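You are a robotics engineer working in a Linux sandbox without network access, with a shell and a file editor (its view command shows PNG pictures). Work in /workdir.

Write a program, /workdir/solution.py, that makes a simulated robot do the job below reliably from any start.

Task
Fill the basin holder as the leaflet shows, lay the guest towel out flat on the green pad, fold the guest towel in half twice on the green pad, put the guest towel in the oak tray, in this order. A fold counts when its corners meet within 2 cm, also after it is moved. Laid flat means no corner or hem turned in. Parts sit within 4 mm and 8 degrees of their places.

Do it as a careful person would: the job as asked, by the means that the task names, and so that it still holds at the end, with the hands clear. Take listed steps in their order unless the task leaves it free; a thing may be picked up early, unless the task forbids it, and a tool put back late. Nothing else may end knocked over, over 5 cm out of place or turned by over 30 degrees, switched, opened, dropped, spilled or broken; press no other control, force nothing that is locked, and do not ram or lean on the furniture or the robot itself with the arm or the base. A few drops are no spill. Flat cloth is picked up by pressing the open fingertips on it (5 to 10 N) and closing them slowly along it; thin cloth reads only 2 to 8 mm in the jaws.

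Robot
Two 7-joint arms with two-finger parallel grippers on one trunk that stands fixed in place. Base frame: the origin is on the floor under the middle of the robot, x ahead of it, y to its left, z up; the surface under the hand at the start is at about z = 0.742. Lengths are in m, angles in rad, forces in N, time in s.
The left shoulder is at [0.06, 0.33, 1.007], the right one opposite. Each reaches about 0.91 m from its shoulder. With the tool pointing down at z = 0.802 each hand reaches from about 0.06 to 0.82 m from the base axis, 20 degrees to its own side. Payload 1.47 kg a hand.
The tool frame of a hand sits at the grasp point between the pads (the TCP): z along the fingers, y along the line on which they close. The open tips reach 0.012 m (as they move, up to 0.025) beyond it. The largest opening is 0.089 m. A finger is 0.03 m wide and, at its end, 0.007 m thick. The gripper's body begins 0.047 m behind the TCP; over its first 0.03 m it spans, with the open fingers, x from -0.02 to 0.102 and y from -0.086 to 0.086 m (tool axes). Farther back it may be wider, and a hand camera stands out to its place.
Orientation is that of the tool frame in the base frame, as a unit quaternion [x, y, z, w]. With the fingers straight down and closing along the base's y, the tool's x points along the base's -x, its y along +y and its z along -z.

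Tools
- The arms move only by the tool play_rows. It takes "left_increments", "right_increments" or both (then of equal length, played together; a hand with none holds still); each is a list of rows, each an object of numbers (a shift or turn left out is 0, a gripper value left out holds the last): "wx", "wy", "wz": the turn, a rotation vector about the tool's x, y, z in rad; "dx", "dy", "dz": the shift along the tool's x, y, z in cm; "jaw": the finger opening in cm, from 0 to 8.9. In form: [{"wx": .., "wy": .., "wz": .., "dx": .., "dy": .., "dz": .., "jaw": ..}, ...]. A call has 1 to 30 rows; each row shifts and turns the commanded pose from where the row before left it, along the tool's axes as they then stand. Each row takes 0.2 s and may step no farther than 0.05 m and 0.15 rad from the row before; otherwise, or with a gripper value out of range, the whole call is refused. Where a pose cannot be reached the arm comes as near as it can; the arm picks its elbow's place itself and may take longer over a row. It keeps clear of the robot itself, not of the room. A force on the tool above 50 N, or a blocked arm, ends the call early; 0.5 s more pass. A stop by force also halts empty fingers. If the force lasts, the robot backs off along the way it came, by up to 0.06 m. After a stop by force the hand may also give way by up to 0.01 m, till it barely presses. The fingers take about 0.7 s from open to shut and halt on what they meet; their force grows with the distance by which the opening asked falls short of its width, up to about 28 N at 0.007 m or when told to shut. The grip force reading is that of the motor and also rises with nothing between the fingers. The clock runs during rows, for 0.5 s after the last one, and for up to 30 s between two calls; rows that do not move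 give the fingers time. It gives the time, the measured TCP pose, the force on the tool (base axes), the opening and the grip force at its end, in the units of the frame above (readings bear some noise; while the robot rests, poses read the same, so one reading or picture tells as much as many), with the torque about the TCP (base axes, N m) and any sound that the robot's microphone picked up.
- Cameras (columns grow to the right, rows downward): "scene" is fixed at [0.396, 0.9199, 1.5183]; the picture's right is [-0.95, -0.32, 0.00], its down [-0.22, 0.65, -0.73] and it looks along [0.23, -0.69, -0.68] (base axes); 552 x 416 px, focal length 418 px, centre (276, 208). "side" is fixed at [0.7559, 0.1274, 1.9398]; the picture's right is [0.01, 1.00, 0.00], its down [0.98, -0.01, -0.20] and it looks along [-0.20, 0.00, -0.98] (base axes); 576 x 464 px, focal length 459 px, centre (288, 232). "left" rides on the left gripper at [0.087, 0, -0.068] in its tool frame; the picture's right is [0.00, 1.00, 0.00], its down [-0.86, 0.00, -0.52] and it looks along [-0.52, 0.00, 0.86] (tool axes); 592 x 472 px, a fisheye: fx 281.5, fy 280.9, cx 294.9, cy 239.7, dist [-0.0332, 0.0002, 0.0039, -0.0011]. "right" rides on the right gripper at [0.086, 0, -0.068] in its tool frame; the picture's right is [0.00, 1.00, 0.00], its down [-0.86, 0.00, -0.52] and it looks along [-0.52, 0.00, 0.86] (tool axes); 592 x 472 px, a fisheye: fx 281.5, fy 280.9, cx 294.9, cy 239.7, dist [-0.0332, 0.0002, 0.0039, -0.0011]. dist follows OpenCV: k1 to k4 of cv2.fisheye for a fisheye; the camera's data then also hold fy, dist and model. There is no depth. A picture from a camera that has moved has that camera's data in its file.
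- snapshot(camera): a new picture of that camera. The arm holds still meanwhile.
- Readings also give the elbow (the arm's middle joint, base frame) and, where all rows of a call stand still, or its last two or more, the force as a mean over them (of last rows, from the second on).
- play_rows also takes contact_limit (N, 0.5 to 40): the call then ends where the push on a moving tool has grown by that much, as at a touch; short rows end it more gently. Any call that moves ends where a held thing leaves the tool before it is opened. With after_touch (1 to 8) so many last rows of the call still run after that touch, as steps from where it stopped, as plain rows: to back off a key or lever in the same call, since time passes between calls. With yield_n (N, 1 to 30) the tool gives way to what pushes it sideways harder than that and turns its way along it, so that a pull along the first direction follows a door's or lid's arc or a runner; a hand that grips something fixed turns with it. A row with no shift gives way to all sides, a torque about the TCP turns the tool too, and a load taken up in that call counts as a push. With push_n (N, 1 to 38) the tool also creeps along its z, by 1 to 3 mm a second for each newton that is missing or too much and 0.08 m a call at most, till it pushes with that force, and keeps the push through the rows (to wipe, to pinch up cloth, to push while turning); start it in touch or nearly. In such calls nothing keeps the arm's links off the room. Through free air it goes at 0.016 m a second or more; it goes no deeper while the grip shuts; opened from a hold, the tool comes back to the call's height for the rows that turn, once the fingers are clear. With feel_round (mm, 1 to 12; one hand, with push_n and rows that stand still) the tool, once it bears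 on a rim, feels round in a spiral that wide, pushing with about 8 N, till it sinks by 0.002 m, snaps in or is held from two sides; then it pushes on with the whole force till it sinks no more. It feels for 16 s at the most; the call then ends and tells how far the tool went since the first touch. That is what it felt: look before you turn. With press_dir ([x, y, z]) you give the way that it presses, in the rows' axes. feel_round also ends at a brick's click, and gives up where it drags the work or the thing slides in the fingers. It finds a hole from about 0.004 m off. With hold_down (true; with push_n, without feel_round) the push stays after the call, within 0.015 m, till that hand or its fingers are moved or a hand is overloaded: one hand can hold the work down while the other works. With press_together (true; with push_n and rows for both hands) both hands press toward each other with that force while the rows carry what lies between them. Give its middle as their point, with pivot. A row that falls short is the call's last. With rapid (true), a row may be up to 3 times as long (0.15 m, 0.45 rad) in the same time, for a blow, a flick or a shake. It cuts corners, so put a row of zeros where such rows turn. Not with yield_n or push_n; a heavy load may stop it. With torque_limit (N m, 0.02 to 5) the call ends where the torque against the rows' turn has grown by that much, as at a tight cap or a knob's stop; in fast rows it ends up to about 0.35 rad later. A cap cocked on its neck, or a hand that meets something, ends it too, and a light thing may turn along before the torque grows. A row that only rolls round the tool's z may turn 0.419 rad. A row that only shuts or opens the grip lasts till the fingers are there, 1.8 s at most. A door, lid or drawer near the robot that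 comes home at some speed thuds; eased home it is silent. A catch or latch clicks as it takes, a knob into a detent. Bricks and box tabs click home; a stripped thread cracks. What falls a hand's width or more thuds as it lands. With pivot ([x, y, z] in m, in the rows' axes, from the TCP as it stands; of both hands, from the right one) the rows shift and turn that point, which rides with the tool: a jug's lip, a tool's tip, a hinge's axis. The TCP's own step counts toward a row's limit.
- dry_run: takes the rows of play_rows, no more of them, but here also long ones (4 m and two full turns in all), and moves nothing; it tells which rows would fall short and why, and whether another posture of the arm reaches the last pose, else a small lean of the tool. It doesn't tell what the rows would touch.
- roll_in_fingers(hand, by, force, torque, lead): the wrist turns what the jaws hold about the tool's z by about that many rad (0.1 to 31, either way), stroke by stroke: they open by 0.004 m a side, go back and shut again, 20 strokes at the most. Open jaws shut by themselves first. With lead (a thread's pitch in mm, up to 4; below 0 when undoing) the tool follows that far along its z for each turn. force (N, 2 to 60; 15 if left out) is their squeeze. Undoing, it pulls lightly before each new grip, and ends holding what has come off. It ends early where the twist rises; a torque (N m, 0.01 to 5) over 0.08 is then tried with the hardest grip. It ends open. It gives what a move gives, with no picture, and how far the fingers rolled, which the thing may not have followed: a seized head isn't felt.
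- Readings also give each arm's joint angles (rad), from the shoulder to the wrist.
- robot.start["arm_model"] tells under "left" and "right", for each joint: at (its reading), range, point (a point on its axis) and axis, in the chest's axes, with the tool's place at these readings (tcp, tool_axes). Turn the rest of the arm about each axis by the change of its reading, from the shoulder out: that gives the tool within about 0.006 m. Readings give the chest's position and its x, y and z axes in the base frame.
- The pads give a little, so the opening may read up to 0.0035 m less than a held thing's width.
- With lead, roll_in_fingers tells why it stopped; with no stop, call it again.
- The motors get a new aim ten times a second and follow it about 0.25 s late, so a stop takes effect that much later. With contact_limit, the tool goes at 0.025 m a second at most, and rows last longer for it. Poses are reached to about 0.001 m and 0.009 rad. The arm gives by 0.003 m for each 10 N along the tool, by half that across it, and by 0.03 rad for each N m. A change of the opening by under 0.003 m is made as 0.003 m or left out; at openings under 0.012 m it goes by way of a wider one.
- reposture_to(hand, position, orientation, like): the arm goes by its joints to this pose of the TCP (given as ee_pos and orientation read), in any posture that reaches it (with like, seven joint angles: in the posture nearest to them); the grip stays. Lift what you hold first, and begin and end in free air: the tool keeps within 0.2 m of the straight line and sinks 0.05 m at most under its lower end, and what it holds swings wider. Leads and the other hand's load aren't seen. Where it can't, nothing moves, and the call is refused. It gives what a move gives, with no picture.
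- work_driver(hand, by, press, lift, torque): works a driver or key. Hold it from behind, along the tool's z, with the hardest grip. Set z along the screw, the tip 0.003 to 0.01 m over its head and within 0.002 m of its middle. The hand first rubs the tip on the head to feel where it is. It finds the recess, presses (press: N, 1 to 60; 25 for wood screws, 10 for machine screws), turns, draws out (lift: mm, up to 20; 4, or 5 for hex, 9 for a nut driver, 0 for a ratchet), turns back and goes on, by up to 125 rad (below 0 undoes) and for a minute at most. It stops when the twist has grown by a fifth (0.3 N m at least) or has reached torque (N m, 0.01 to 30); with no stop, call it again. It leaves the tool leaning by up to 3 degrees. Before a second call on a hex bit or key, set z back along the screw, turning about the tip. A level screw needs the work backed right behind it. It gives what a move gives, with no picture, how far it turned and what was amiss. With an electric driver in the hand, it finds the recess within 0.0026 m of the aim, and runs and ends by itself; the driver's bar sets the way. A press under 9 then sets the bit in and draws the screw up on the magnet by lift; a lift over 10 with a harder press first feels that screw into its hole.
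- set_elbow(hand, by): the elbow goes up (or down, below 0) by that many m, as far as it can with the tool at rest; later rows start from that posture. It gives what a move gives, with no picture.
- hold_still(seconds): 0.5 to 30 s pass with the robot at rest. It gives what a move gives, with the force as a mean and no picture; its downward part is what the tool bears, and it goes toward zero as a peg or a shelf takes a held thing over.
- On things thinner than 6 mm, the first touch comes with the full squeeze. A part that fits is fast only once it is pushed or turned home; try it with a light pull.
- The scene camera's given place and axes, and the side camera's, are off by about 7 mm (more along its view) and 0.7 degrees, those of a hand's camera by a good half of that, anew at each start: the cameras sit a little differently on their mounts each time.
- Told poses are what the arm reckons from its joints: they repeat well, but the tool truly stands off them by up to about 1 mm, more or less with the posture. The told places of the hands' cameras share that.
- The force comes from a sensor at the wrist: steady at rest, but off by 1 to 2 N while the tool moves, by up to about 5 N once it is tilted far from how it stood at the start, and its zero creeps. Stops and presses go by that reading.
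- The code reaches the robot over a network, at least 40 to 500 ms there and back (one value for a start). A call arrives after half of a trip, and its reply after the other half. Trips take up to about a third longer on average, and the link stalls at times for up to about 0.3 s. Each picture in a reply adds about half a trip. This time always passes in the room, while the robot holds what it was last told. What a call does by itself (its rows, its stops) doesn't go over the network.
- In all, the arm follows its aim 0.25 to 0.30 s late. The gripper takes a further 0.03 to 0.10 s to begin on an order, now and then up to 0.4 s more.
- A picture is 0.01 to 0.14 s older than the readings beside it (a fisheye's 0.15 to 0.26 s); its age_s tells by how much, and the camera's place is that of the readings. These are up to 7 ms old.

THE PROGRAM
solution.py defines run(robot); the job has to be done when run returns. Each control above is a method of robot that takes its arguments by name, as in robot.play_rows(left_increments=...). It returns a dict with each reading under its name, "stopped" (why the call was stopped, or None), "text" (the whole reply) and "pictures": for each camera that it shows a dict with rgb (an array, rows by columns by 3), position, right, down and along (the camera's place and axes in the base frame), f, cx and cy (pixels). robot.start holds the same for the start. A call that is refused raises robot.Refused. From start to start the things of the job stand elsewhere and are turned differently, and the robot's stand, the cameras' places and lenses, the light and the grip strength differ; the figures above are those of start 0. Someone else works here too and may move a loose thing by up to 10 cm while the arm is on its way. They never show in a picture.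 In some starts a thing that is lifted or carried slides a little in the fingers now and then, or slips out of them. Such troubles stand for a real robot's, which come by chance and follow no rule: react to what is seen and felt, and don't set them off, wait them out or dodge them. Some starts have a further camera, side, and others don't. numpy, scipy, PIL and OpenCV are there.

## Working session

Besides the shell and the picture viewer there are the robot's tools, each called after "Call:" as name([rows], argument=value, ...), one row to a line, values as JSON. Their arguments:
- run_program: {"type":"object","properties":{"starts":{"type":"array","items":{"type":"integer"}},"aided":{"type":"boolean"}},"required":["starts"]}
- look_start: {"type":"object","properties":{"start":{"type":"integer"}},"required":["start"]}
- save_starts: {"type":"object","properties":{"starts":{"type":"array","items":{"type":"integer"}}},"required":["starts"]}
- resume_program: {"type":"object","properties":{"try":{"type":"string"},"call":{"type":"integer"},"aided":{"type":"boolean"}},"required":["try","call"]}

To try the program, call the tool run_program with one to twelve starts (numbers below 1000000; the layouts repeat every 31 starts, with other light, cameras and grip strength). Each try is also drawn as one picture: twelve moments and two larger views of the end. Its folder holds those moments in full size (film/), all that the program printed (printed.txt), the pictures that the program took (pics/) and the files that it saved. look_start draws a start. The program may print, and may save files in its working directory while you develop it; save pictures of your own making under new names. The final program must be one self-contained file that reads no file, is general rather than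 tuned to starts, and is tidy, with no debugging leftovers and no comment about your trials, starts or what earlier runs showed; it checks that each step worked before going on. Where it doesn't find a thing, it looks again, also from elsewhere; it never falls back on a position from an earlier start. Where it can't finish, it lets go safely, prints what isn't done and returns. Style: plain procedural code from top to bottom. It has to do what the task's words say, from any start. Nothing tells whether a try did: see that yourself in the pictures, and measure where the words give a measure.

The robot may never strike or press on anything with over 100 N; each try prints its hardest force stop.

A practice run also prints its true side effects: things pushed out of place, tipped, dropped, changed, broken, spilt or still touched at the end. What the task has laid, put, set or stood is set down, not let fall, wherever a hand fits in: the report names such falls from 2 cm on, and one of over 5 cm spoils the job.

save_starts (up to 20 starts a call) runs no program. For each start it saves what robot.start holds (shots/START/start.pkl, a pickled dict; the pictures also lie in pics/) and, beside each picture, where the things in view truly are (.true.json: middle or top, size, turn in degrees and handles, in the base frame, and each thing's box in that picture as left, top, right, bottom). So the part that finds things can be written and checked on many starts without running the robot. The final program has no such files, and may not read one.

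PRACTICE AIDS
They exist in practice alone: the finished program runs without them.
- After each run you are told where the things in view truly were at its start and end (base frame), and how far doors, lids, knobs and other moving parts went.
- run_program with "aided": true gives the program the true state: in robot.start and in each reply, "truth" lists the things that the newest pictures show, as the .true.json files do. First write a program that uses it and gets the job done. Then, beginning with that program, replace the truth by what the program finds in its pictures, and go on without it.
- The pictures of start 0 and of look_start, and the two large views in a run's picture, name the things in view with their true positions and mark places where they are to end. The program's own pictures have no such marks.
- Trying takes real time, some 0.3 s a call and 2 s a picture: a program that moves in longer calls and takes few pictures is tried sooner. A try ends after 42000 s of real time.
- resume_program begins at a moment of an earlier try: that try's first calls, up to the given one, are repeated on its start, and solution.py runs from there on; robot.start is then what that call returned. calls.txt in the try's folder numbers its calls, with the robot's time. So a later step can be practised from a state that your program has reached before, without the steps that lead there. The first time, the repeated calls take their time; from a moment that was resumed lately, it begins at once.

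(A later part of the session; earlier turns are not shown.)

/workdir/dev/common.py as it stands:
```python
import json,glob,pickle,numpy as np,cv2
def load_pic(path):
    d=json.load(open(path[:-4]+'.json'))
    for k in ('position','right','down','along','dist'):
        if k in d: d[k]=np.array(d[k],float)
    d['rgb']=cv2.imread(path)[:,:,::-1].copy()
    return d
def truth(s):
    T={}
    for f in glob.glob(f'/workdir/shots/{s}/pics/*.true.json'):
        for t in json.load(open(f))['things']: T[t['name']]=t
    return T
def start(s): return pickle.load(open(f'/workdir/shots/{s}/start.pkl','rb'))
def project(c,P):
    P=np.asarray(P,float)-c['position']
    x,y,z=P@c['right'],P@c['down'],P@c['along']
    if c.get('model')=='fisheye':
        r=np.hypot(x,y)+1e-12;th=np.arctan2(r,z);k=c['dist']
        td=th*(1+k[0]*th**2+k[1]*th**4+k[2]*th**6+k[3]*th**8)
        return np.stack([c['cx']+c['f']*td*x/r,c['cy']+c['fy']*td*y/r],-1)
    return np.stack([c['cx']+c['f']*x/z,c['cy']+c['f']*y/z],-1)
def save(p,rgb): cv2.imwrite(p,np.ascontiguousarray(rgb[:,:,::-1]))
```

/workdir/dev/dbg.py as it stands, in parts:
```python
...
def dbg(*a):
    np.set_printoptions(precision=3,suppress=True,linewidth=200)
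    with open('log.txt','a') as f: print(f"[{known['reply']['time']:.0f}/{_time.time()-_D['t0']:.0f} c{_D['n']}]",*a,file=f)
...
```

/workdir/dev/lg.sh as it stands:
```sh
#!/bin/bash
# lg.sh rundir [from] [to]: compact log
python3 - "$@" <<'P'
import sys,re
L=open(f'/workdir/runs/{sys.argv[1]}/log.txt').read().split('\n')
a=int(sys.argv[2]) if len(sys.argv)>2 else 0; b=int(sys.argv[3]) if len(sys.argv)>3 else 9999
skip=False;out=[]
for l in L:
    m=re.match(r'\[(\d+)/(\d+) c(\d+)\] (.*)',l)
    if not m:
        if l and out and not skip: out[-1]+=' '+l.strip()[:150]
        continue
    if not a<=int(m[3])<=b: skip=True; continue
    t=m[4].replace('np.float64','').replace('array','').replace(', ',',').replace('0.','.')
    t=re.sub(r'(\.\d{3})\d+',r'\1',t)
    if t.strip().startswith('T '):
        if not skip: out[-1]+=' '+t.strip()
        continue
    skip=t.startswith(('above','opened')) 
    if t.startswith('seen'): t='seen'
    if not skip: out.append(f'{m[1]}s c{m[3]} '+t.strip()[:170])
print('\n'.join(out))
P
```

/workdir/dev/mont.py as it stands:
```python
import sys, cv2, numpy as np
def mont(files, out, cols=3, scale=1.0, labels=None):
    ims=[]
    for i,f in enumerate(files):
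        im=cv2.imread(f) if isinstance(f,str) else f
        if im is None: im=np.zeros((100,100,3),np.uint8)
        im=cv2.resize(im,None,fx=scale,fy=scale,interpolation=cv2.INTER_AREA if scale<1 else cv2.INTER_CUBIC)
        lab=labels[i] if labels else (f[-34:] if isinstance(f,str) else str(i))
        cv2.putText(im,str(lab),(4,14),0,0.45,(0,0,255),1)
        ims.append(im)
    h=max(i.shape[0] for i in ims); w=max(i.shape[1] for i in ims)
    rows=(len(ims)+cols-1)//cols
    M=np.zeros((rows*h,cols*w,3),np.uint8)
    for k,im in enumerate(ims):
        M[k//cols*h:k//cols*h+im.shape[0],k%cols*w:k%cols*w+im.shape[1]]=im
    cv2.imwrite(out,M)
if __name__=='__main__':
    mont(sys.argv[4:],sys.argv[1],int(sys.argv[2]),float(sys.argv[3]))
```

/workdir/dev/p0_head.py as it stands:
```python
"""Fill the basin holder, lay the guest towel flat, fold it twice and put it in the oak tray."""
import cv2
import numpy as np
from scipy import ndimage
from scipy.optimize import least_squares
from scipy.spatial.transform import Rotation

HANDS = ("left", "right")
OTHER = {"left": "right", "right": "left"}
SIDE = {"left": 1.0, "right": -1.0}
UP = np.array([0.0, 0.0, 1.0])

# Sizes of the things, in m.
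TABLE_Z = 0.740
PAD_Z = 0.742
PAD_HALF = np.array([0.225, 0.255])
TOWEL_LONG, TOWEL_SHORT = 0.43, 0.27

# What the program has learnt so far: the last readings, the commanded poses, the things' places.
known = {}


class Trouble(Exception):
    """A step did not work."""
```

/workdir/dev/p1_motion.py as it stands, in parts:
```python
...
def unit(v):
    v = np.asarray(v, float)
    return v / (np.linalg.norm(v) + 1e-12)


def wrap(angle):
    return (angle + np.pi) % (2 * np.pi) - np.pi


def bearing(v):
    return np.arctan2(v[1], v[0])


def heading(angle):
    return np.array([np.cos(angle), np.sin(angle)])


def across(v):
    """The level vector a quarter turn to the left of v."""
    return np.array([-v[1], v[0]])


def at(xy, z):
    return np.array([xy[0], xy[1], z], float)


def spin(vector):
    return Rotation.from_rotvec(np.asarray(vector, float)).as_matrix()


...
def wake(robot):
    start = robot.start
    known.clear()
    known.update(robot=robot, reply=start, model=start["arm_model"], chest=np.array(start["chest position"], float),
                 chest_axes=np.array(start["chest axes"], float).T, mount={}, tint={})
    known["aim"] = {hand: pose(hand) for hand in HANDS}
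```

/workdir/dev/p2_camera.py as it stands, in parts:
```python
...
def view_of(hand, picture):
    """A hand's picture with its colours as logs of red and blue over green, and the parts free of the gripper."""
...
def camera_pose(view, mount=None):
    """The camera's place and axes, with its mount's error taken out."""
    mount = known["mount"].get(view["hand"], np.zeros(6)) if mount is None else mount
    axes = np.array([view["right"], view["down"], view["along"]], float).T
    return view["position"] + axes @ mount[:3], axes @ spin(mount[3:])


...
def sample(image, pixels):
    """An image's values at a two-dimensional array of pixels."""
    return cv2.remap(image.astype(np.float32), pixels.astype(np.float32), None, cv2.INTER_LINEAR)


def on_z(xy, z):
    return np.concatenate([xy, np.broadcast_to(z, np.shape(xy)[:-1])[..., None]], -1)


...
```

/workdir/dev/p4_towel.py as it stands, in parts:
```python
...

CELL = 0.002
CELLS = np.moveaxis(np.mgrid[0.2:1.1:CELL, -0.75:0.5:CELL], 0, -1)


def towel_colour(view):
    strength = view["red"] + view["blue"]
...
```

```bash
cd /workdir; for R in $(ls runs | tail -2); do dev/lg.sh $R | sed "s/'name':'[a-z ]*',//g; s/'size':[^]]*\],//g; s/'box.*//" ; done
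```

```text
15s c8 calibrated [577.3,5.3,-1.4,4.2,1.7,-4.5,-.7,3.1,5.1,5.1,2.0,-.2,-6.7,2.3,5.6] [160,169,163,165,77,109] .112
15s c8 pad [ .577  .05  -.001]
48s c25 toothbrush tube shut .019 {'name': 'toothbrush tube','centre': [.695,.484,.79],'yaw': -123.0,'tilt': 1,'foot_top_z': [.74,.84]}
52s c28 over [.415 .332 .858] {'name': 'toothbrush tube','centre': [.416,.332,.828],'yaw': -13.0,'tilt': 0,'foot_top_z': [.778,.878]}
59s c29 ! play_rows the left tool went since the first touch: [-.002,.000,-.021]
59s c29 ! play_rows stopped in row 10 (left hand): it sank and bears again,or is held from two sides; the commanded pose is now the measured one
59s c29 in [.413 .333 .829] [-.4  .   . ] {'name': 'toothbrush tube','centre': [.414,.333,.799],'yaw': -131.0,'tilt': 1,'foot_top_z': [.749,.85]} {'name': 'b
62s c33 free {'name': 'toothbrush tube','centre': [.414,.334,.799],'yaw': -131.0,'tilt': 2,'foot_top_z': [.749,.85]}
70s c38 tooth beaker shut .054 {'name': 'tooth beaker','centre': [.389,.453,.783],'yaw': 157.0,'tilt': 0,'foot_top_z': [.74,.825]}
74s c41 over [.464 .326 .85 ] {'name': 'tooth beaker','centre': [.463,.326,.821],'yaw': 15.0,'tilt': 0,'foot_top_z': [.778,.863]}
94s c42 ! play_rows the left tool went since the first touch: [-.000,.0,-.000]
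94s c42 in [.464 .327 .822] [-4.5  1.6 1.9] {'name': 'tooth beaker','centre': [.463,.326,.792],'yaw': 15.0,'tilt': 1,'foot_top_z': [.75,.835]} {'name': '
98s c46 free {'name': 'tooth beaker','centre': [.463,.327,.792],'yaw': 149.0,'tilt': 2,'foot_top_z': [.748,.836]}
106s c51 mouthwash bottle shut .029 {'name': 'mouthwash bottle','centre': [.704,.378,.782],'yaw': -59.0,'tilt': 0,'foot_top_z': [.74,.823]}
110s c54 over [.516 .321 .835] {'name': 'mouthwash bottle','centre': [.515,.322,.818],'yaw': -61.0,'tilt': 1,'foot_top_z': [.776,.859]}
129s c55 ! play_rows the left tool went since the first touch: [-.000,-.000,.000]
129s c55 in [.517 .322 .808] [-2.6  2.8  8.6] {'name': 'mouthwash bottle','centre': [.516,.322,.792],'yaw': -61.0,'tilt': 1,'foot_top_z': [.75,.833]} {'name
134s c59 free {'name': 'mouthwash bottle','centre': [.515,.324,.791],'yaw': -61.0,'tilt': 2,'foot_top_z': [.749,.833]}
142s c64 hand cream bottle shut .029 {'name': 'hand cream bottle','centre': [.625,.577,.782],'yaw': -62.0,'tilt': 0,'foot_top_z': [.74,.823]}
146s c67 over [.562 .316 .833] {'name': 'hand cream bottle','centre': [.561,.316,.819],'yaw': -68.0,'tilt': 0,'foot_top_z': [.777,.86]}
151s c68 ! play_rows the left tool went since the first touch: [-.001,-.000,-.019]
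151s c68 ! play_rows stopped in row 10 (left hand): it sank and bears again,or is held from two sides; the commanded pose is now the measured one
151s c68 in [.563 .317 .806] [-.7  .1  .7] {'name': 'hand cream bottle','centre': [.562,.317,.791],'yaw': -68.0,'tilt': 0,'foot_top_z': [.75,.833]} {'name':
154s c72 free {'name': 'hand cream bottle','centre': [.562,.318,.791],'yaw': -68.0,'tilt': 2,'foot_top_z': [.749,.833]}
163s c77 wrapped soap shut .049 {'name': 'wrapped soap','centre': [.485,.554,.763],'yaw': 132.0,'tilt': 0,'foot_top_z': [.74,.785]}
167s c80 over [.607 .312 .83 ] {'name': 'wrapped soap','centre': [.607,.312,.801],'yaw': 174.0,'tilt': 0,'foot_top_z': [.778,.823]}
181s c81 ! play_rows the left tool went since the first touch: [-.001,.011,-.000]
181s c81 in [.606 .323 .801] [-4.3 -3.9  9.1] {'name': 'wrapped soap','centre': [.606,.323,.772],'yaw': 174.0,'tilt': 1,'foot_top_z': [.749,.795]} {'name':
185s c85 free {'name': 'wrapped soap','centre': [.606,.323,.772],'yaw': 174.0,'tilt': 2,'foot_top_z': [.749,.795]}
12s c8 calibrated [628.0,-.8,-5.9,-4.6,-3.2,3.6,-1.1,-5.8,2.7,-1.7,.5,-5.1,6.5,3.0,7.7] [17,200,157,169,110,109] .187
12s c8 pad [ .628 -.001 -.006]
44s c22 ! play_rows left hand out of reach,approached as far as the arm can: row 11 (row 11: the arm is stretched; short by .01 m and .052 rad)
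```

```bash
cd /workdir; python3 - <<'P'
import sys,glob; sys.path.insert(0,'dev')
from mont import mont
import cv2
fs=sorted(glob.glob('runs/014_start0/pics/*left.png')); print([f[-12:-9] for f in fs])
fs=fs[9:]
sel=[fs[6*i+k] for k in (0,3,5) for i in range(5)]
mont([cv2.imread(f)[90:390,140:450] for f in sel],'v/a.png',5,1.1,[f[-12:-9] for f in sel])
P
```

```text
['000', '005', '009', '013', '015', '018', '020', '023', '025', '028', '030', '032', '035', '038', '041', '044', '046', '049', '051', '054', '057', '060', '062', '064', '067', '070', '073', '076', '078', '080', '083', '085', '089', '091', '093', '096', '098', '101', '104']
```

View /workdir/v/a.png

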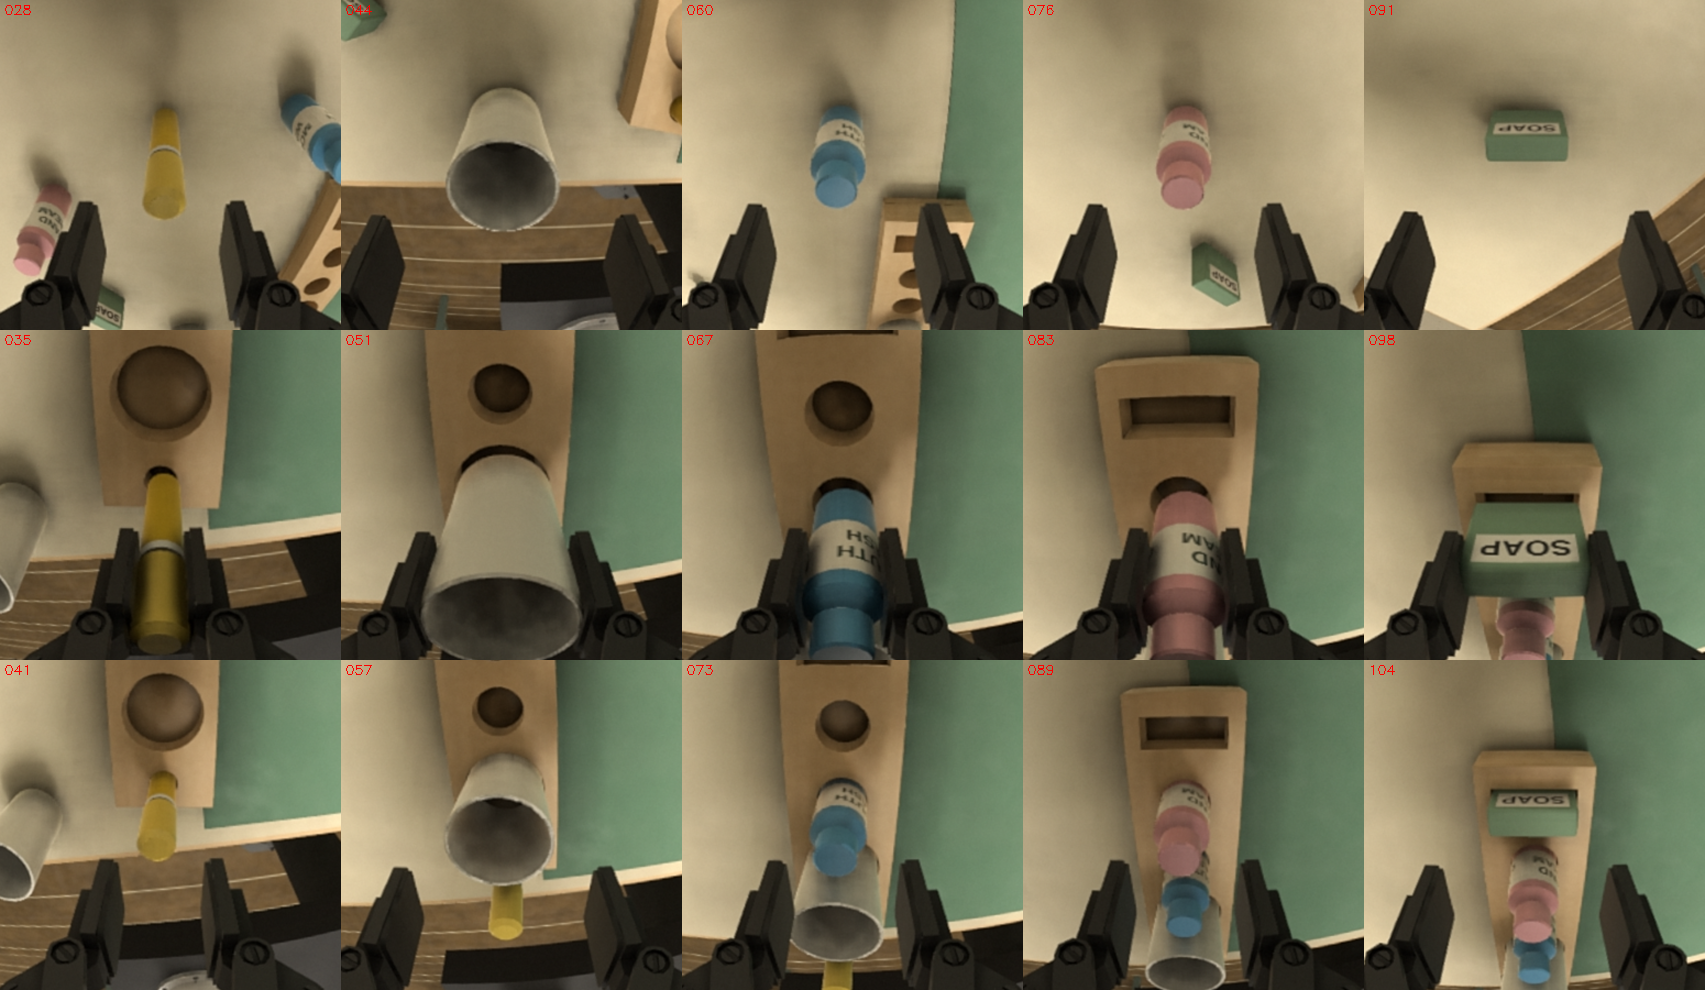

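```bash
cd /workdir; python3 - <<'P'
import sys,glob; sys.path.insert(0,'dev')
from common import *
from mont import mont
im=cv2.imread('runs/003_start0/pics/004_left.png')[::-1,::-1]
a=cv2.resize(im[205:365,75:500],None,fx=3.2,fy=3.2,interpolation=cv2.INTER_CUBIC)
# soap seen from round about in run 014
crops=[]
for f in sorted(glob.glob('runs/014_start0/pics/*left.png'))[:33]:
    c=load_pic(f); p=project(c,[.485,.554,.762]); d=c['position']-[.485,.554,.762]
    side=d[:2]@[np.cos(np.radians(132)),np.sin(np.radians(132))]
    if 40<p[0]<550 and 40<p[1]<330: crops.append((side,cv2.resize(c['rgb'][int(p[1])-35:int(p[1])+35,int(p[0])-35:int(p[0])+35,::-1],None,fx=2.4,fy=2.4,interpolation=cv2.INTER_CUBIC)))
for s in range(31):
    T=truth(s); t=T.get('wrapped soap'); c=load_pic(f'shots/{s}/pics/000_left.png')
    if not t: continue
    p=project(c,t['centre']); d=c['position']-t['centre']; side=d[:2]@[np.cos(np.radians(t['yaw'])),np.sin(np.radians(t['yaw']))]
    if 40<p[0]<550 and 40<p[1]<330 and side>.12: crops.append((side,cv2.resize(c['rgb'][int(p[1])-35:int(p[1])+35,int(p[0])-35:int(p[0])+35,::-1],None,fx=2.4,fy=2.4,interpolation=cv2.INTER_CUBIC)))
crops.sort(key=lambda x:-x[0]); crops=crops[:6]+crops[-2:]
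mont([c[1] for c in crops],'v/m1.png',8,1,[round(c[0],2) for c in crops])
b=cv2.imread('v/m1.png'); M=np.zeros((a.shape[0]+b.shape[0],max(a.shape[1],b.shape[1]),3),np.uint8); M[:a.shape[0],:a.shape[1]]=a; M[a.shape[0]:,:b.shape[1]]=b
cv2.imwrite('v/a.png',M)
P
```

```text
(no output)
```

View /workdir/v/a.png

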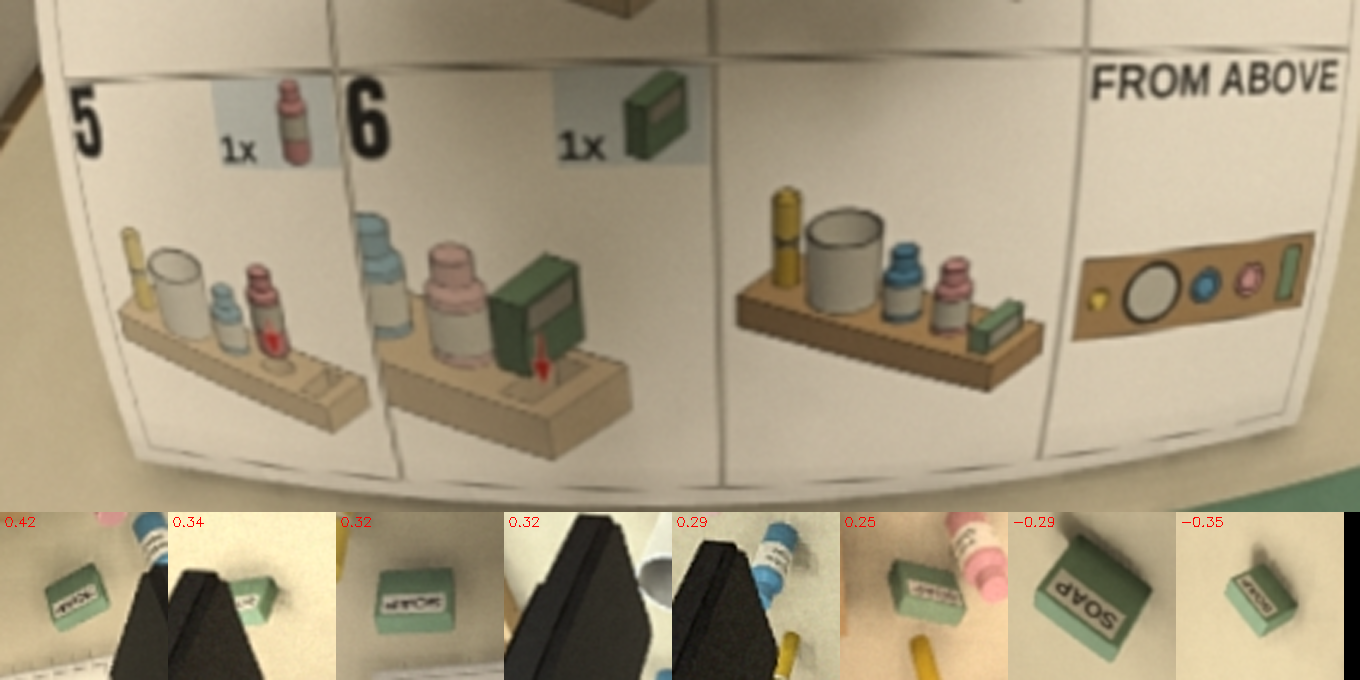

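```bash
cd /workdir
cat > dev/off.py <<'P'
# offline harness: from off import *  -> S (namespace of the program's parts)
import sys,re,glob,types; sys.path.insert(0,'/workdir/dev')
from common import load_pic,truth,start
from mont import mont
import numpy as np,cv2
np.set_printoptions(precision=4,suppress=True,linewidth=200)
S=types.ModuleType('S')
import os
src=''.join(open(f'/workdir/dev/{n}.py').read() for n in('p0_head','p1_motion','p2_camera','p3_see','p3_holder','p4_towel') if os.path.exists(f'/workdir/dev/{n}.py'))
S.dbg=lambda *a:None; S.dbg_state=S.dbg_map=S.dbg_fit=S.dbg_truth=S.dbg
exec(compile(src,'S','exec'),S.__dict__)
def setup(s=0,run=None):
    class R: pass
    R.start=start(s if s<40 else s%31); S.wake(R)
    if run:
        v=np.array(eval(re.findall(r'calibrated (\[[^\]]*\])',open(f'/workdir/runs/{run}/log.txt').read())[0]))/1000
        S.known['pad']=v[:3]; S.known['mount']={'left':v[3:9],'right':v[9:15]}
def views(run,hand='left'):
    return [dict(S.view_of(hand,load_pic(f)),file=f[-12:-4]) for f in sorted(glob.glob(f'/workdir/runs/{run}/pics/*_{hand}.png'))]
P
python3 - <<'P'
import sys; sys.path.insert(0,'dev')
from off import *
setup(0,'014_start0'); Vs=views('014_start0'); T=truth(0)
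ims=[];ls=[]
for n in('toothbrush tube','tooth beaker','mouthwash bottle','hand cream bottle'):
    c=np.array(T[n]['centre']); c[2]=.74; cand=[]
    for v in Vs[:9]+([Vs[9],Vs[10]] if n!='toothbrush tube' else []):
        o,_=S.camera_pose(v); d=o-c-[0,0,.05]; px=S.project(v,c+np.array([[0,0,0],[0,0,.05],[0,0,.1]]))
        if S.sample(v['free'],px[None]).min()>.5: cand.append((np.linalg.norm(px[0]-px[2]),v))
    for _,v in sorted(cand,key=lambda x:-x[0])[:2]:
        o,_=S.camera_pose(v); s=S.at(S.across(S.unit((o-c)[:2])),0)
        U,Z=np.meshgrid(np.arange(-.036,.036,.0004),np.arange(.13,-.03,-.0004))
        im=cv2.remap(v['rgb'],S.project(v,c+U[...,None]*s+Z[...,None]*S.UP).astype(np.float32),None,cv2.INTER_CUBIC)
        im=np.clip(im[...,::-1]*1.2,0,255).astype(np.uint8).copy()
        for z in range(0,11): cv2.line(im,(0,int((.13-z/100)/.0004)),(10,int((.13-z/100)/.0004)),(255,0,0),1)
        ims.append(im); ls.append('%.0f deg'%np.degrees(np.arctan2(o[2]-.79,np.linalg.norm((o-c)[:2]))))
mont(ims,'v/a.png',8,1,ls)
# colours
for n,zs in(('toothbrush tube',(.02,.08,.095)),('tooth beaker',(.03,.085)),('mouthwash bottle',(.03,.06,.08)),('hand cream bottle',(.03,.06,.08)),('wrapped soap',(.01,.044)),('basin holder',(.03,))):
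  for z in zs:
    R=[]
    for s in range(40):
        t=truth(s).get(n); 
        if not t: continue
        setup(s); v=S.view_of('left',start(s)['pictures']['left']); c=np.array(t['centre']); c[2]=.74+z
        if 'holder' in n: c[:2]+=.026*S.heading(np.radians(t['yaw']))
        px=S.project(v,c)[None,None]
        if S.sample(v['free'],px)>.9: R.append([S.sample(v[k],px)[0,0] for k in('red','blue','light')])
    print(n,z,len(R),np.percentile(R,[10,50,90],axis=0).T.round(2).tolist())
P
```

```text
toothbrush tube 0.02 28 [[0.36, 0.43, 0.45], [-1.08, -0.94, -0.21], [4.74, 4.93, 5.06]]
toothbrush tube 0.08 26 [[0.34, 0.38, 0.4], [-0.67, -0.6, -0.33], [4.91, 5.1, 5.19]]
toothbrush tube 0.095 24 [[0.29, 0.35, 0.37], [-0.59, -0.4, -0.19], [5.04, 5.3, 5.36]]
tooth beaker 0.03 35 [[0.26, 0.28, 0.29], [0.05, 0.09, 0.12], [4.63, 5.14, 5.3]]
tooth beaker 0.085 32 [[0.25, 0.26, 0.27], [0.1, 0.12, 0.13], [4.29, 4.67, 4.96]]
mouthwash bottle 0.03 34 [[0.21, 0.26, 0.28], [0.08, 0.1, 0.15], [4.98, 5.18, 5.37]]
mouthwash bottle 0.06 32 [[-0.22, -0.18, -0.03], [0.32, 0.36, 0.39], [4.77, 5.02, 5.21]]
mouthwash bottle 0.08 29 [[-0.21, -0.15, 0.02], [0.27, 0.35, 0.39], [4.94, 5.12, 5.27]]
hand cream bottle 0.03 37 [[0.26, 0.29, 0.53], [0.05, 0.09, 0.2], [4.91, 5.07, 5.27]]
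hand cream bottle 0.06 35 [[0.5, 0.54, 0.58], [0.14, 0.19, 0.22], [4.76, 4.96, 5.14]]
hand cream bottle 0.08 34 [[0.4, 0.5, 0.54], [0.16, 0.21, 0.22], [4.96, 5.18, 5.34]]
wrapped soap 0.01 27 [[0.07, 0.13, 0.26], [-0.07, -0.02, 0.06], [4.56, 4.82, 5.14]]
wrapped soap 0.044 24 [[0.06, 0.09, 0.18], [-0.03, 0.0, 0.02], [4.86, 5.12, 5.25]]
basin holder 0.03 40 [[0.36, 0.42, 0.44], [-0.16, -0.12, -0.1], [4.86, 5.14, 5.36]]
```

View /workdir/v/a.png

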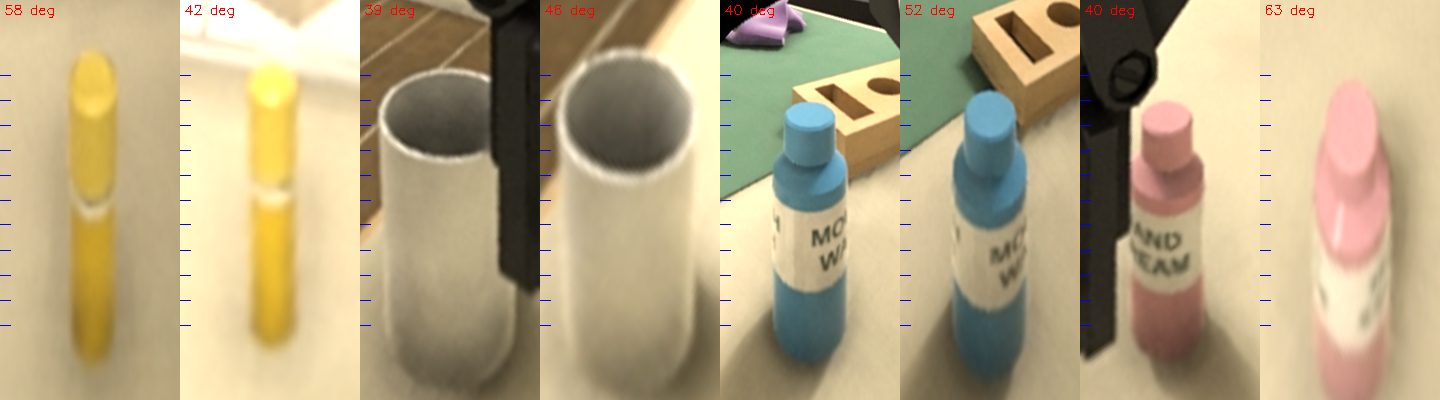

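```bash
cd /workdir; cat > dev/p3_see.py <<'P'
# ---------------------------------------------------------------- seeing rigid things

CELL = 0.002
CELLS = np.moveaxis(np.mgrid[0.2:1.1:CELL, -0.75:0.8:CELL], 0, -1)


def placed(frame, points):
    """Points given in a frame (origin, axes), in the base frame."""
    return frame[0] + np.asarray(points, float) @ frame[1].T


def within(frame, points):
    """Points of the base frame, in a frame."""
    return (np.asarray(points, float) - frame[0]) @ frame[1]


def upright(xy, yaw=0.0, z=TABLE_Z):
    return at(xy, z), spin(yaw * UP)


def ring(radius, z, angles, x=0.0):
    """Points on a level circle, and its way at each."""
    return on_z([x, 0] + radius * heading(angles).T, z), on_z(heading(angles + np.pi / 2).T, 0.0)


def segment(a, b, count):
    """Points on a straight edge, clear of its ends, and its way at each."""
    a, b = np.array(a, float), np.array(b, float)
    return a + np.linspace(0.12, 0.88, count)[:, None] * (b - a), np.tile(unit(b - a), (count, 1))


def rectangle(length, width, z, x=0.0):
    corners = [(x + a * length / 2, b * width / 2, z) for a, b in ((1, 1), (-1, 1), (-1, -1), (1, -1))]
    return [segment(a, b, 4 + int(np.hypot(a[0] - b[0], a[1] - b[1]) / 0.008)) for a, b in zip(corners, np.roll(corners, 1, 0))]


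def edges_of(name, eye):
    """Points on the edges that a thing shows to an eye, and the edges' ways, all in the thing's frame."""
    thing = THINGS[name]
    length, width, height = thing["size"]
    if "rings" in thing:
        (foot, low), (waist, high), (top, _) = thing["rings"]
        facing = bearing(eye)
        edges = [ring(top, thing["rings"][2][1], facing + np.pi + np.linspace(-1, 1, 24) * (3.0 if top > 0.02 else 1.6))]
        if np.hypot(*eye[:2]) > 1.5 * waist + 0.15 * abs(eye[2]):
            graze = np.arccos(waist / np.hypot(*eye[:2]))
            edges += [segment(at(foot * heading(side), low), at(waist * heading(side), high), 12) for side in (facing - graze, facing + graze)]
            edges.append(ring(foot, low, facing + np.linspace(-1.1, 1.1, 12)))
    else:
        edges = rectangle(length, width, height)
    if name == SOAP:
        corners = np.array([(a * length / 2, b * width / 2) for a in (1, -1) for b in (1, -1)])
        order = np.argsort(wrap(bearing((corners - eye[:2]).T) - bearing(-eye)))
        edges += [segment(at(corner, 0), at(corner, height), 8) for corner in corners[order[[0, -1]]] if np.hypot(*eye[:2]) > 0.05]
    if name == HOLDER:
        for part in PARTS:
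            socket, bore = THINGS[part]["socket"], THINGS[part]["bore"]
            if part not in known["seated"]:
                edges += rectangle(*bore, height, socket) if part == SOAP else [ring(bore / 2, height, np.arange(16) * np.pi / 8, socket)]
    return np.concatenate([points for points, _ in edges]), np.concatenate([ways for _, ways in edges])


def spine(name, frame):
    """Points along a part's middle line."""
    return placed(frame, np.linspace(0.006, THINGS[name]["size"][2] - 0.004, 9)[:, None] * UP)


def unhidden(eye, points, but):
    """Which of these points no other part hides from the eye."""
    clear = np.ones(len(points), bool)
    sights = points - eye
    for name in PARTS:
        if name != but and name in known["frames"]:
            balls = spine(name, known["frames"][name]) - eye
            share = np.clip(balls @ sights.T / (sights ** 2).sum(1), 0, 1)
            gaps = np.linalg.norm(share[..., None] * sights - balls[:, None], axis=-1)
            clear &= gaps.min(0) > THINGS[name]["size"][1] / 2 + 0.002
    return clear


def match_edges(view, name, frame, width):
    """For a thing's edge points in a view: those points, the nearest edge pixels, the normals and the contrasts."""
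    eye = camera_pose(view)[0]
    local, ways = edges_of(name, within(frame, eye))
    points = placed(frame, local)
    pixels = project(view, points)
    normals = across((project(view, points + 1e-4 * ways @ frame[1].T) - pixels).T).T
    normals /= np.linalg.norm(normals, axis=1, keepdims=True) + 1e-12
    offsets = np.arange(-width - 1.5, width + 1.6, 0.25)
    lines = pixels[:, None] + offsets[:, None] * normals[:, None]
    colours = sample(view["rgb"], lines)
    change = ndimage.gaussian_filter1d(colours, 3.0, axis=1, order=1) * 4 / (colours.mean((1, 2))[:, None, None] + 15)
    slope = np.linalg.norm(change - 0.6 * change.mean(-1, keepdims=True), axis=-1)
    peaks = (slope >= np.roll(slope, 1, 1)) & (slope > np.roll(slope, -1, 1)) & (np.abs(offsets) <= width)
    best = np.argmax(peaks * np.sqrt(slope) * np.exp(-0.7 * (offsets / width) ** 2), axis=1)
    each = np.arange(len(points))
    seen = (sample(view["free"], lines).min(1) > 0.9) & unhidden(eye, points, name)
    return local[seen], lines[each, best][seen], normals[seen], (slope * peaks)[each, best][seen]


def fit(name, views, frame, freedom, widths=(5.0, 3.0, 2.0)):
    """Move a frame till the thing's edges lie on those in the views. Gives it, and the share of edges that match.

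    Each row of freedom is a shift and a turn in the base frame, of the size that may be expected."""
    def moved(values):
        twist = values @ freedom
        return frame[0] + twist[:3], spin(twist[3:]) @ frame[1]

    def misses(values):
        now = moved(values)
        return np.concatenate([((project(view, placed(now, local)) - found) * normals).sum(1)
                               for view, (local, found, normals, _) in zip(views, matches)])

    values = np.zeros(len(freedom))
    for width in widths:
        matches = [match_edges(view, name, moved(values), width) for view in views]
        contrast = np.concatenate([match[3] for match in matches])
        if len(contrast) < 16:
            return frame, 0.0
        weights = np.minimum(1, contrast / 0.03)
        values = least_squares(lambda values: np.r_[weights * misses(values), 0.5 * values], values,
                               loss="cauchy", f_scale=width / 4, diff_step=None, max_nfev=15).x
    dbg_fit(name, views, moved(values), matches)  #DBG
    return moved(values), np.mean((np.abs(misses(values)) < 1.0) & (contrast > 0.012))


def on_table(name):
    """The ways in which a thing that stands on the table can be off."""
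    sizes = [0.005, 0.005, 0.001 * (name == HOLDER), 0, 0, 0.1 * ("rings" not in THINGS[name])]
    return np.diag(sizes)[np.flatnonzero(sizes)]


def likeness(view, name):
    """From 0 to 1, how much each pixel has a thing's tint."""
    red, blue, red_spread, blue_spread = THINGS[name]["tint"]
    return np.exp(-(((view["red"] - red) / red_spread) ** 2 + ((view["blue"] - blue) / blue_spread) ** 2) ** 2)


def footprint(name, views, cells):
    """For each cell, how much the column over it has the thing's tint in the views that show it."""
    total, count = np.zeros(cells.shape[:2], np.float32), np.zeros(cells.shape[:2], np.float32)
    for view in views:
        tinted = likeness(view, name)
        pixels = [project(view, on_z(cells, TABLE_Z + height)) for height in THINGS[name]["levels"]]
        shown = np.min([sample(view["free"], part) for part in pixels], axis=0)
        total += shown * np.min([sample(tinted, part) for part in pixels], axis=0)
        count += shown
    return total / (count + 0.2)


def spot(name, views, cells):
    """The frame in which a standing thing best explains the tints over these cells, and how well, from 0 to 1."""
    thing, prints = THINGS[name], footprint(name, views, cells)
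    half = np.array(thing["size"][:2]) / 2 if "rings" not in thing else np.full(2, thing["rings"][2][0])
    reach = int(np.hypot(*half) / CELL) + 8
    grid = np.moveaxis(np.mgrid[-reach:reach + 1, -reach:reach + 1], 0, -1) * CELL
    best, best_score = None, -1.0
    for yaw in [0.0] if "rings" in thing else np.arange(0, np.pi, 0.006 / half.max()):
        local = np.abs(grid @ np.array([heading(yaw), across(heading(yaw))]).T)
        beyond = np.linalg.norm(local, axis=-1) - half[0] if "rings" in thing else (local - half).max(-1)
        inside, halo = beyond < -0.001, (beyond > 0.004) & (beyond < 0.013)
        scores = cv2.filter2D(prints, -1, inside / inside.sum() - halo / halo.sum(), borderType=cv2.BORDER_CONSTANT)
        if scores.max() > best_score:
            best, best_score = upright(cells[np.unravel_index(scores.argmax(), scores.shape)], yaw), scores.max()
    return best, best_score


def cells_near(xy, reach):
    first = np.maximum(0, (xy[:2] - reach - CELLS[0, 0]) / CELL).astype(int)
    return CELLS[first[0]:first[0] + int(2 * reach / CELL), first[1]:first[1] + int(2 * reach / CELL)]


def locate(name, views, cells):
    """The frame of a thing that stands over these cells, or None."""
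    frame, score = spot(name, views, cells)
    guesses = [frame] + [(frame[0], frame[1] @ spin(np.pi * UP))] * (name == HOLDER)
    frame, share = max((fit(name, views, guess, on_table(name)) for guess in guesses), key=lambda result: result[1])
    dbg("locate", name, frame[0], bearing(frame[1][:, 0]), round(float(score), 2), round(share, 2))  #DBG
    known["last"] = score, share  #DBG
    return frame if score > 0.25 and share > 0.45 else None


P
python3 - <<'P'
s=open('/workdir/dev/p0_head.py').read()
s=s.replace('''# What the program has learnt''','''# The rigid things, in frames at the middle of their feet, with z up and x along the holder.
#   size: along x, y and z.  rings: radius and height of the foot, of the body's upper end and of the top.
#   tint: red and blue against the pad's green, and how far they may stray.  levels: heights that show the tint.
#   socket, bore: its place along the holder and that hole's size.  grip: the TCP's height over its foot.
HOLDER, SOAP, TRAY = "basin holder", "wrapped soap", "oak tray"
BOTTLE = dict(size=(0.03, 0.03, 0.083), rings=((0.015, 0.002), (0.015, 0.058), (0.01, 0.083)), levels=(0.012, 0.075),
              bore=0.0317, grip=0.06)
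THINGS = {
    "toothbrush tube": dict(size=(0.02, 0.02, 0.1), rings=((0.009, 0.002), (0.0096, 0.096), (0.0096, 0.097)),
                            tint=(0.38, -0.75, 0.16, 0.5), levels=(0.012, 0.09), socket=-0.1028, bore=0.0198, grip=0.08),
    "tooth beaker": dict(size=(0.056, 0.056, 0.085), rings=((0.026, 0.002), (0.028, 0.085), (0.026, 0.085)),
                         tint=(0.255, 0.135, 0.06, 0.06), levels=(0.085,), socket=-0.0518, bore=0.0538, grip=0.07),
    "mouthwash bottle": dict(BOTTLE, tint=(-0.2, 0.38, 0.25, 0.18), socket=0.0021),
    "hand cream bottle": dict(BOTTLE, tint=(0.55, 0.19, 0.15, 0.12), socket=0.05),
    SOAP: dict(size=(0.018, 0.05, 0.045), tint=(0.11, -0.01, 0.08, 0.1), levels=(0.005, 0.043), socket=0.0962,
               bore=(0.0196, 0.0515), grip=0.05),
    HOLDER: dict(size=(0.243, 0.072, 0.03), tint=(0.46, -0.2, 0.14, 0.16), levels=(0.006, 0.03)),
    TRAY: dict(size=(0.33, 0.215, 0.028), tint=(0.46, -0.2, 0.14, 0.16), levels=(0.006, 0.027)),
}
PARTS = list(THINGS)[:5]  # in the leaflet's order
SOCKET_FLOOR = 0.009

# What the program has learnt''')
open('/workdir/dev/p0_head.py','w').write(s)
s=open('/workdir/dev/p1_motion.py').read()
s=s.replace("mount={}, tint={})","mount={}, tint={}, frames={}, seated=[])")
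open('/workdir/dev/p1_motion.py','w').write(s)
s=open('/workdir/dev/p4_towel.py').read()
s=s.replace("CELL = 0.002\nCELLS = np.moveaxis(np.mgrid[0.2:1.1:CELL, -0.75:0.5:CELL], 0, -1)\n\n\n","")
open('/workdir/dev/p4_towel.py','w').write(s)
P
cat > dev/t_see.py <<'P'
import sys,time; sys.path.insert(0,'dev')
from off import *
for run,s in(('014_start0',0),('014_start4',4)):
    setup(s,run); Vs=views(run); T=truth(s); cells=S.cells_near(np.array([.62,.38]),.38)
    for n in S.PARTS+[S.HOLDER]:
        t0=time.time(); f=S.locate(n,Vs[:6],cells)
        if f is None: print(n,'none',S.known['last']); continue
        S.known['frames'][n]=f
        print(n,(f[0]-[*T[n]['centre'][:2],.74])*1000,round(np.degrees(S.bearing(f[1][:,0])),1),T[n]['yaw'],np.round(S.known['last'],2),round(time.time()-t0,1))
    for v in Vs[6:9]:
        g,sh=S.fit(S.HOLDER,[v],f,S.on_table(S.HOLDER)); print(' holder close',(g[0]-f[0])*1000,np.degrees(S.bearing(g[1][:,0])),sh)
    if s==0:
        for i,n in enumerate(S.PARTS):
            for k in (0,1):
                g,sh=S.fit(n,[Vs[9+6*i+k]],S.known['frames'][n],S.on_table(n),(12,8,4,2)); print(' close',n,(g[0]-S.known['frames'][n][0])*1000,np.degrees(S.bearing(g[1][:,0])),sh)
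R={}
for s in range(40):
    setup(s); T=truth(s); v=S.view_of('left',start(s)['pictures']['left'])
    for n in S.PARTS+[S.HOLDER]:
        if n not in T: continue
        c=np.array(T[n]['centre']); px=S.project(v,S.on_z(np.array([c[:2]]*2),np.array([.745,.74+S.THINGS[n]['size'][2]])))
        if S.sample(v['free'],px[None]).min()<.9: continue
        f=S.locate(n,[v],cells); e=np.linalg.norm(f[0][:2]-c[:2]) if f else 9
        if n==S.HOLDER and f and abs(S.wrap(S.bearing(f[1][:,0])-np.radians(T[n]['yaw'])))>.1: e=8
        R.setdefault(n,[]).append((s,e,*S.known['last']))
for n,r in R.items():
    r=np.array(r); ok=r[:,1]<.015; print(n,ok.sum(),len(r),np.percentile(r[ok,2:],[0,10,50],axis=0).T.round(2).tolist(),'BAD',r[~ok].round(2).tolist())
P
python3 dev/t_see.py
```

```text
toothbrush tube [-0.4664 -0.9493  0.    ] 0.0 -123.0 [0.81 0.96] 0.1
tooth beaker [-0.7902 -0.3959  0.    ] 0.0 157.0 [0.47 0.88] 0.1
mouthwash bottle [-0.8271 -1.0179  0.    ] 0.0 -61.0 [0.33 0.86] 0.1
hand cream bottle [-0.7188 -1.0479  0.    ] 0.0 -63.0 [0.42 0.92] 0.1
wrapped soap [-0.7607 -0.1204  0.    ] 132.5 132.0 [0.43 0.91] 0.2
basin holder [-0.5713  0.2283  1.6796] -7.2 -7.0 [0.63 0.99] 0.7
 holder close [ 0.7414 -0.4368  0.2979] -7.194750342391331 0.9789473684210527
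 holder close [-0.0962 -0.3864 -0.3101] -7.186680148689348 0.968421052631579
 holder close [ 0.0746  0.8158 -0.2399] -7.081380994536458 0.9947368421052631
 close toothbrush tube [-0.453 -0.277  0.   ] 0.0 0.9666666666666667
 close toothbrush tube [-0.6519 -0.1923  0.    ] 0.0 0.6
 close tooth beaker [-0.3896 -0.2018  0.    ] 0.0 0.9482758620689655
 close tooth beaker [-0.4407 -0.3083  0.    ] 0.0 0.9777777777777777
 close mouthwash bottle [-0.4086 -0.0428  0.    ] 0.0 0.9166666666666666
 close mouthwash bottle [-1.2178  0.209   0.    ] 0.0 0.7037037037037037
 close hand cream bottle [-0.5517 -0.5387  0.    ] 0.0 0.8833333333333333
 close hand cream bottle [-1.1544 -0.1207  0.    ] 0.0 0.8378378378378378
 close wrapped soap [ 0.8666 -0.9043  0.    ] 132.0725400109215 0.7083333333333334
 close wrapped soap [-0.3509 -0.6388  0.    ] 132.81268110011965 0.5416666666666666
toothbrush tube [ 0.2931 -1.537   0.    ] 0.0 -88.0 [0.72 0.68] 0.1
tooth beaker [ 1.228  -1.5543  0.    ] 0.0 -111.0 [0.55 0.75] 0.1
mouthwash bottle [ 0.7716 -1.664   0.    ] 0.0 118.0 [0.38 0.69] 0.1
hand cream bottle [ 2.5696 -1.1937  0.    ] 0.0 -33.0 [0.44 0.68] 0.1
wrapped soap [-0.738  -1.8097  0.    ] 152.4 149.0 [0.63 0.69] 0.2
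basin holder [ 0.3138  0.2818 -1.4471] 170.4 171.0 [0.43 0.72] 0.7
 holder close [ 0.647  -0.4621  0.4756] 170.27972185055714 1.0
 holder close [ 1.1025 -1.5697  0.4472] 170.19661160608854 1.0
 holder close [-0.0241 -1.8881  1.1034] 170.31598150260774 0.9631578947368421
toothbrush tube 23 25 [[0.52, 0.58, 0.61], [0.7, 0.92, 0.98]] BAD [[18.0, 9.0, 0.46, 0.0], [34.0, 9.0, 0.1, 0.45]]
tooth beaker 24 32 [[0.48, 0.53, 0.62], [0.72, 0.76, 0.89]] BAD [[3.0, 9.0, 0.43, 0.19], [12.0, 9.0, 0.56, 0.24], [13.0, 9.0, 0.63, 0.26], [22.0, 9.0, 0.43, 0.13], [24.0, 0.39, 0.56, 0.55], [25.0, 9.0, 0.49, 0.28], [31.0, 9.0, 0.6, 0.26], [38.0, 9.0, 0.5, 0.43]]
mouthwash bottle 26 29 [[0.28, 0.51, 0.68], [0.55, 0.62, 0.88]] BAD [[15.0, 9.0, 0.05, 0.82], [25.0, 9.0, 0.02, 0.75], [35.0, 9.0, 0.18, 0.8]]
wrapped soap 20 24 [[0.36, 0.43, 0.63], [0.77, 0.87, 0.95]] BAD [[1.0, 0.24, 0.36, 0.6], [20.0, 0.44, 0.63, 0.62], [29.0, 0.42, 0.43, 0.66], [32.0, 9.0, 0.11, 0.52]]
basin holder 23 38 [[0.41, 0.44, 0.66], [0.88, 0.98, 1.0]] BAD [[4.0, 8.0, 0.4, 0.59], [7.0, 8.0, 0.58, 0.59], [8.0, 0.58, 0.64, 0.53], [11.0, 9.0, 0.55, 0.44], [14.0, 9.0, 0.35, 0.43], [17.0, 8.0, 0.63, 0.51], [20.0, 8.0, 0.42, 0.54], [22.0, 8.0, 0.41, 0.53], [23.0, 8.0, 0.43, 0.55], [24.0, 8.0, 0.6, 0.54], [25.0, 9.0, 0.59, 0.44], [34.0, 8.0, 0.48, 0.49], [36.0, 8.0, 0.41, 0.48], [37.0, 9.0, 0.48, 0.45], [38.0, 8.0, 0.59, 0.68]]
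hand cream bottle 29 34 [[0.27, 0.38, 0.61], [0.47, 0.51, 0.87]] BAD [[5.0, 9.0, 0.37, 0.42], [6.0, 9.0, 0.46, 0.4], [21.0, 0.02, 0.57, 0.5], [24.0, 0.02, 0.65, 0.62], [38.0, 0.02, 0.48, 0.5]]
```

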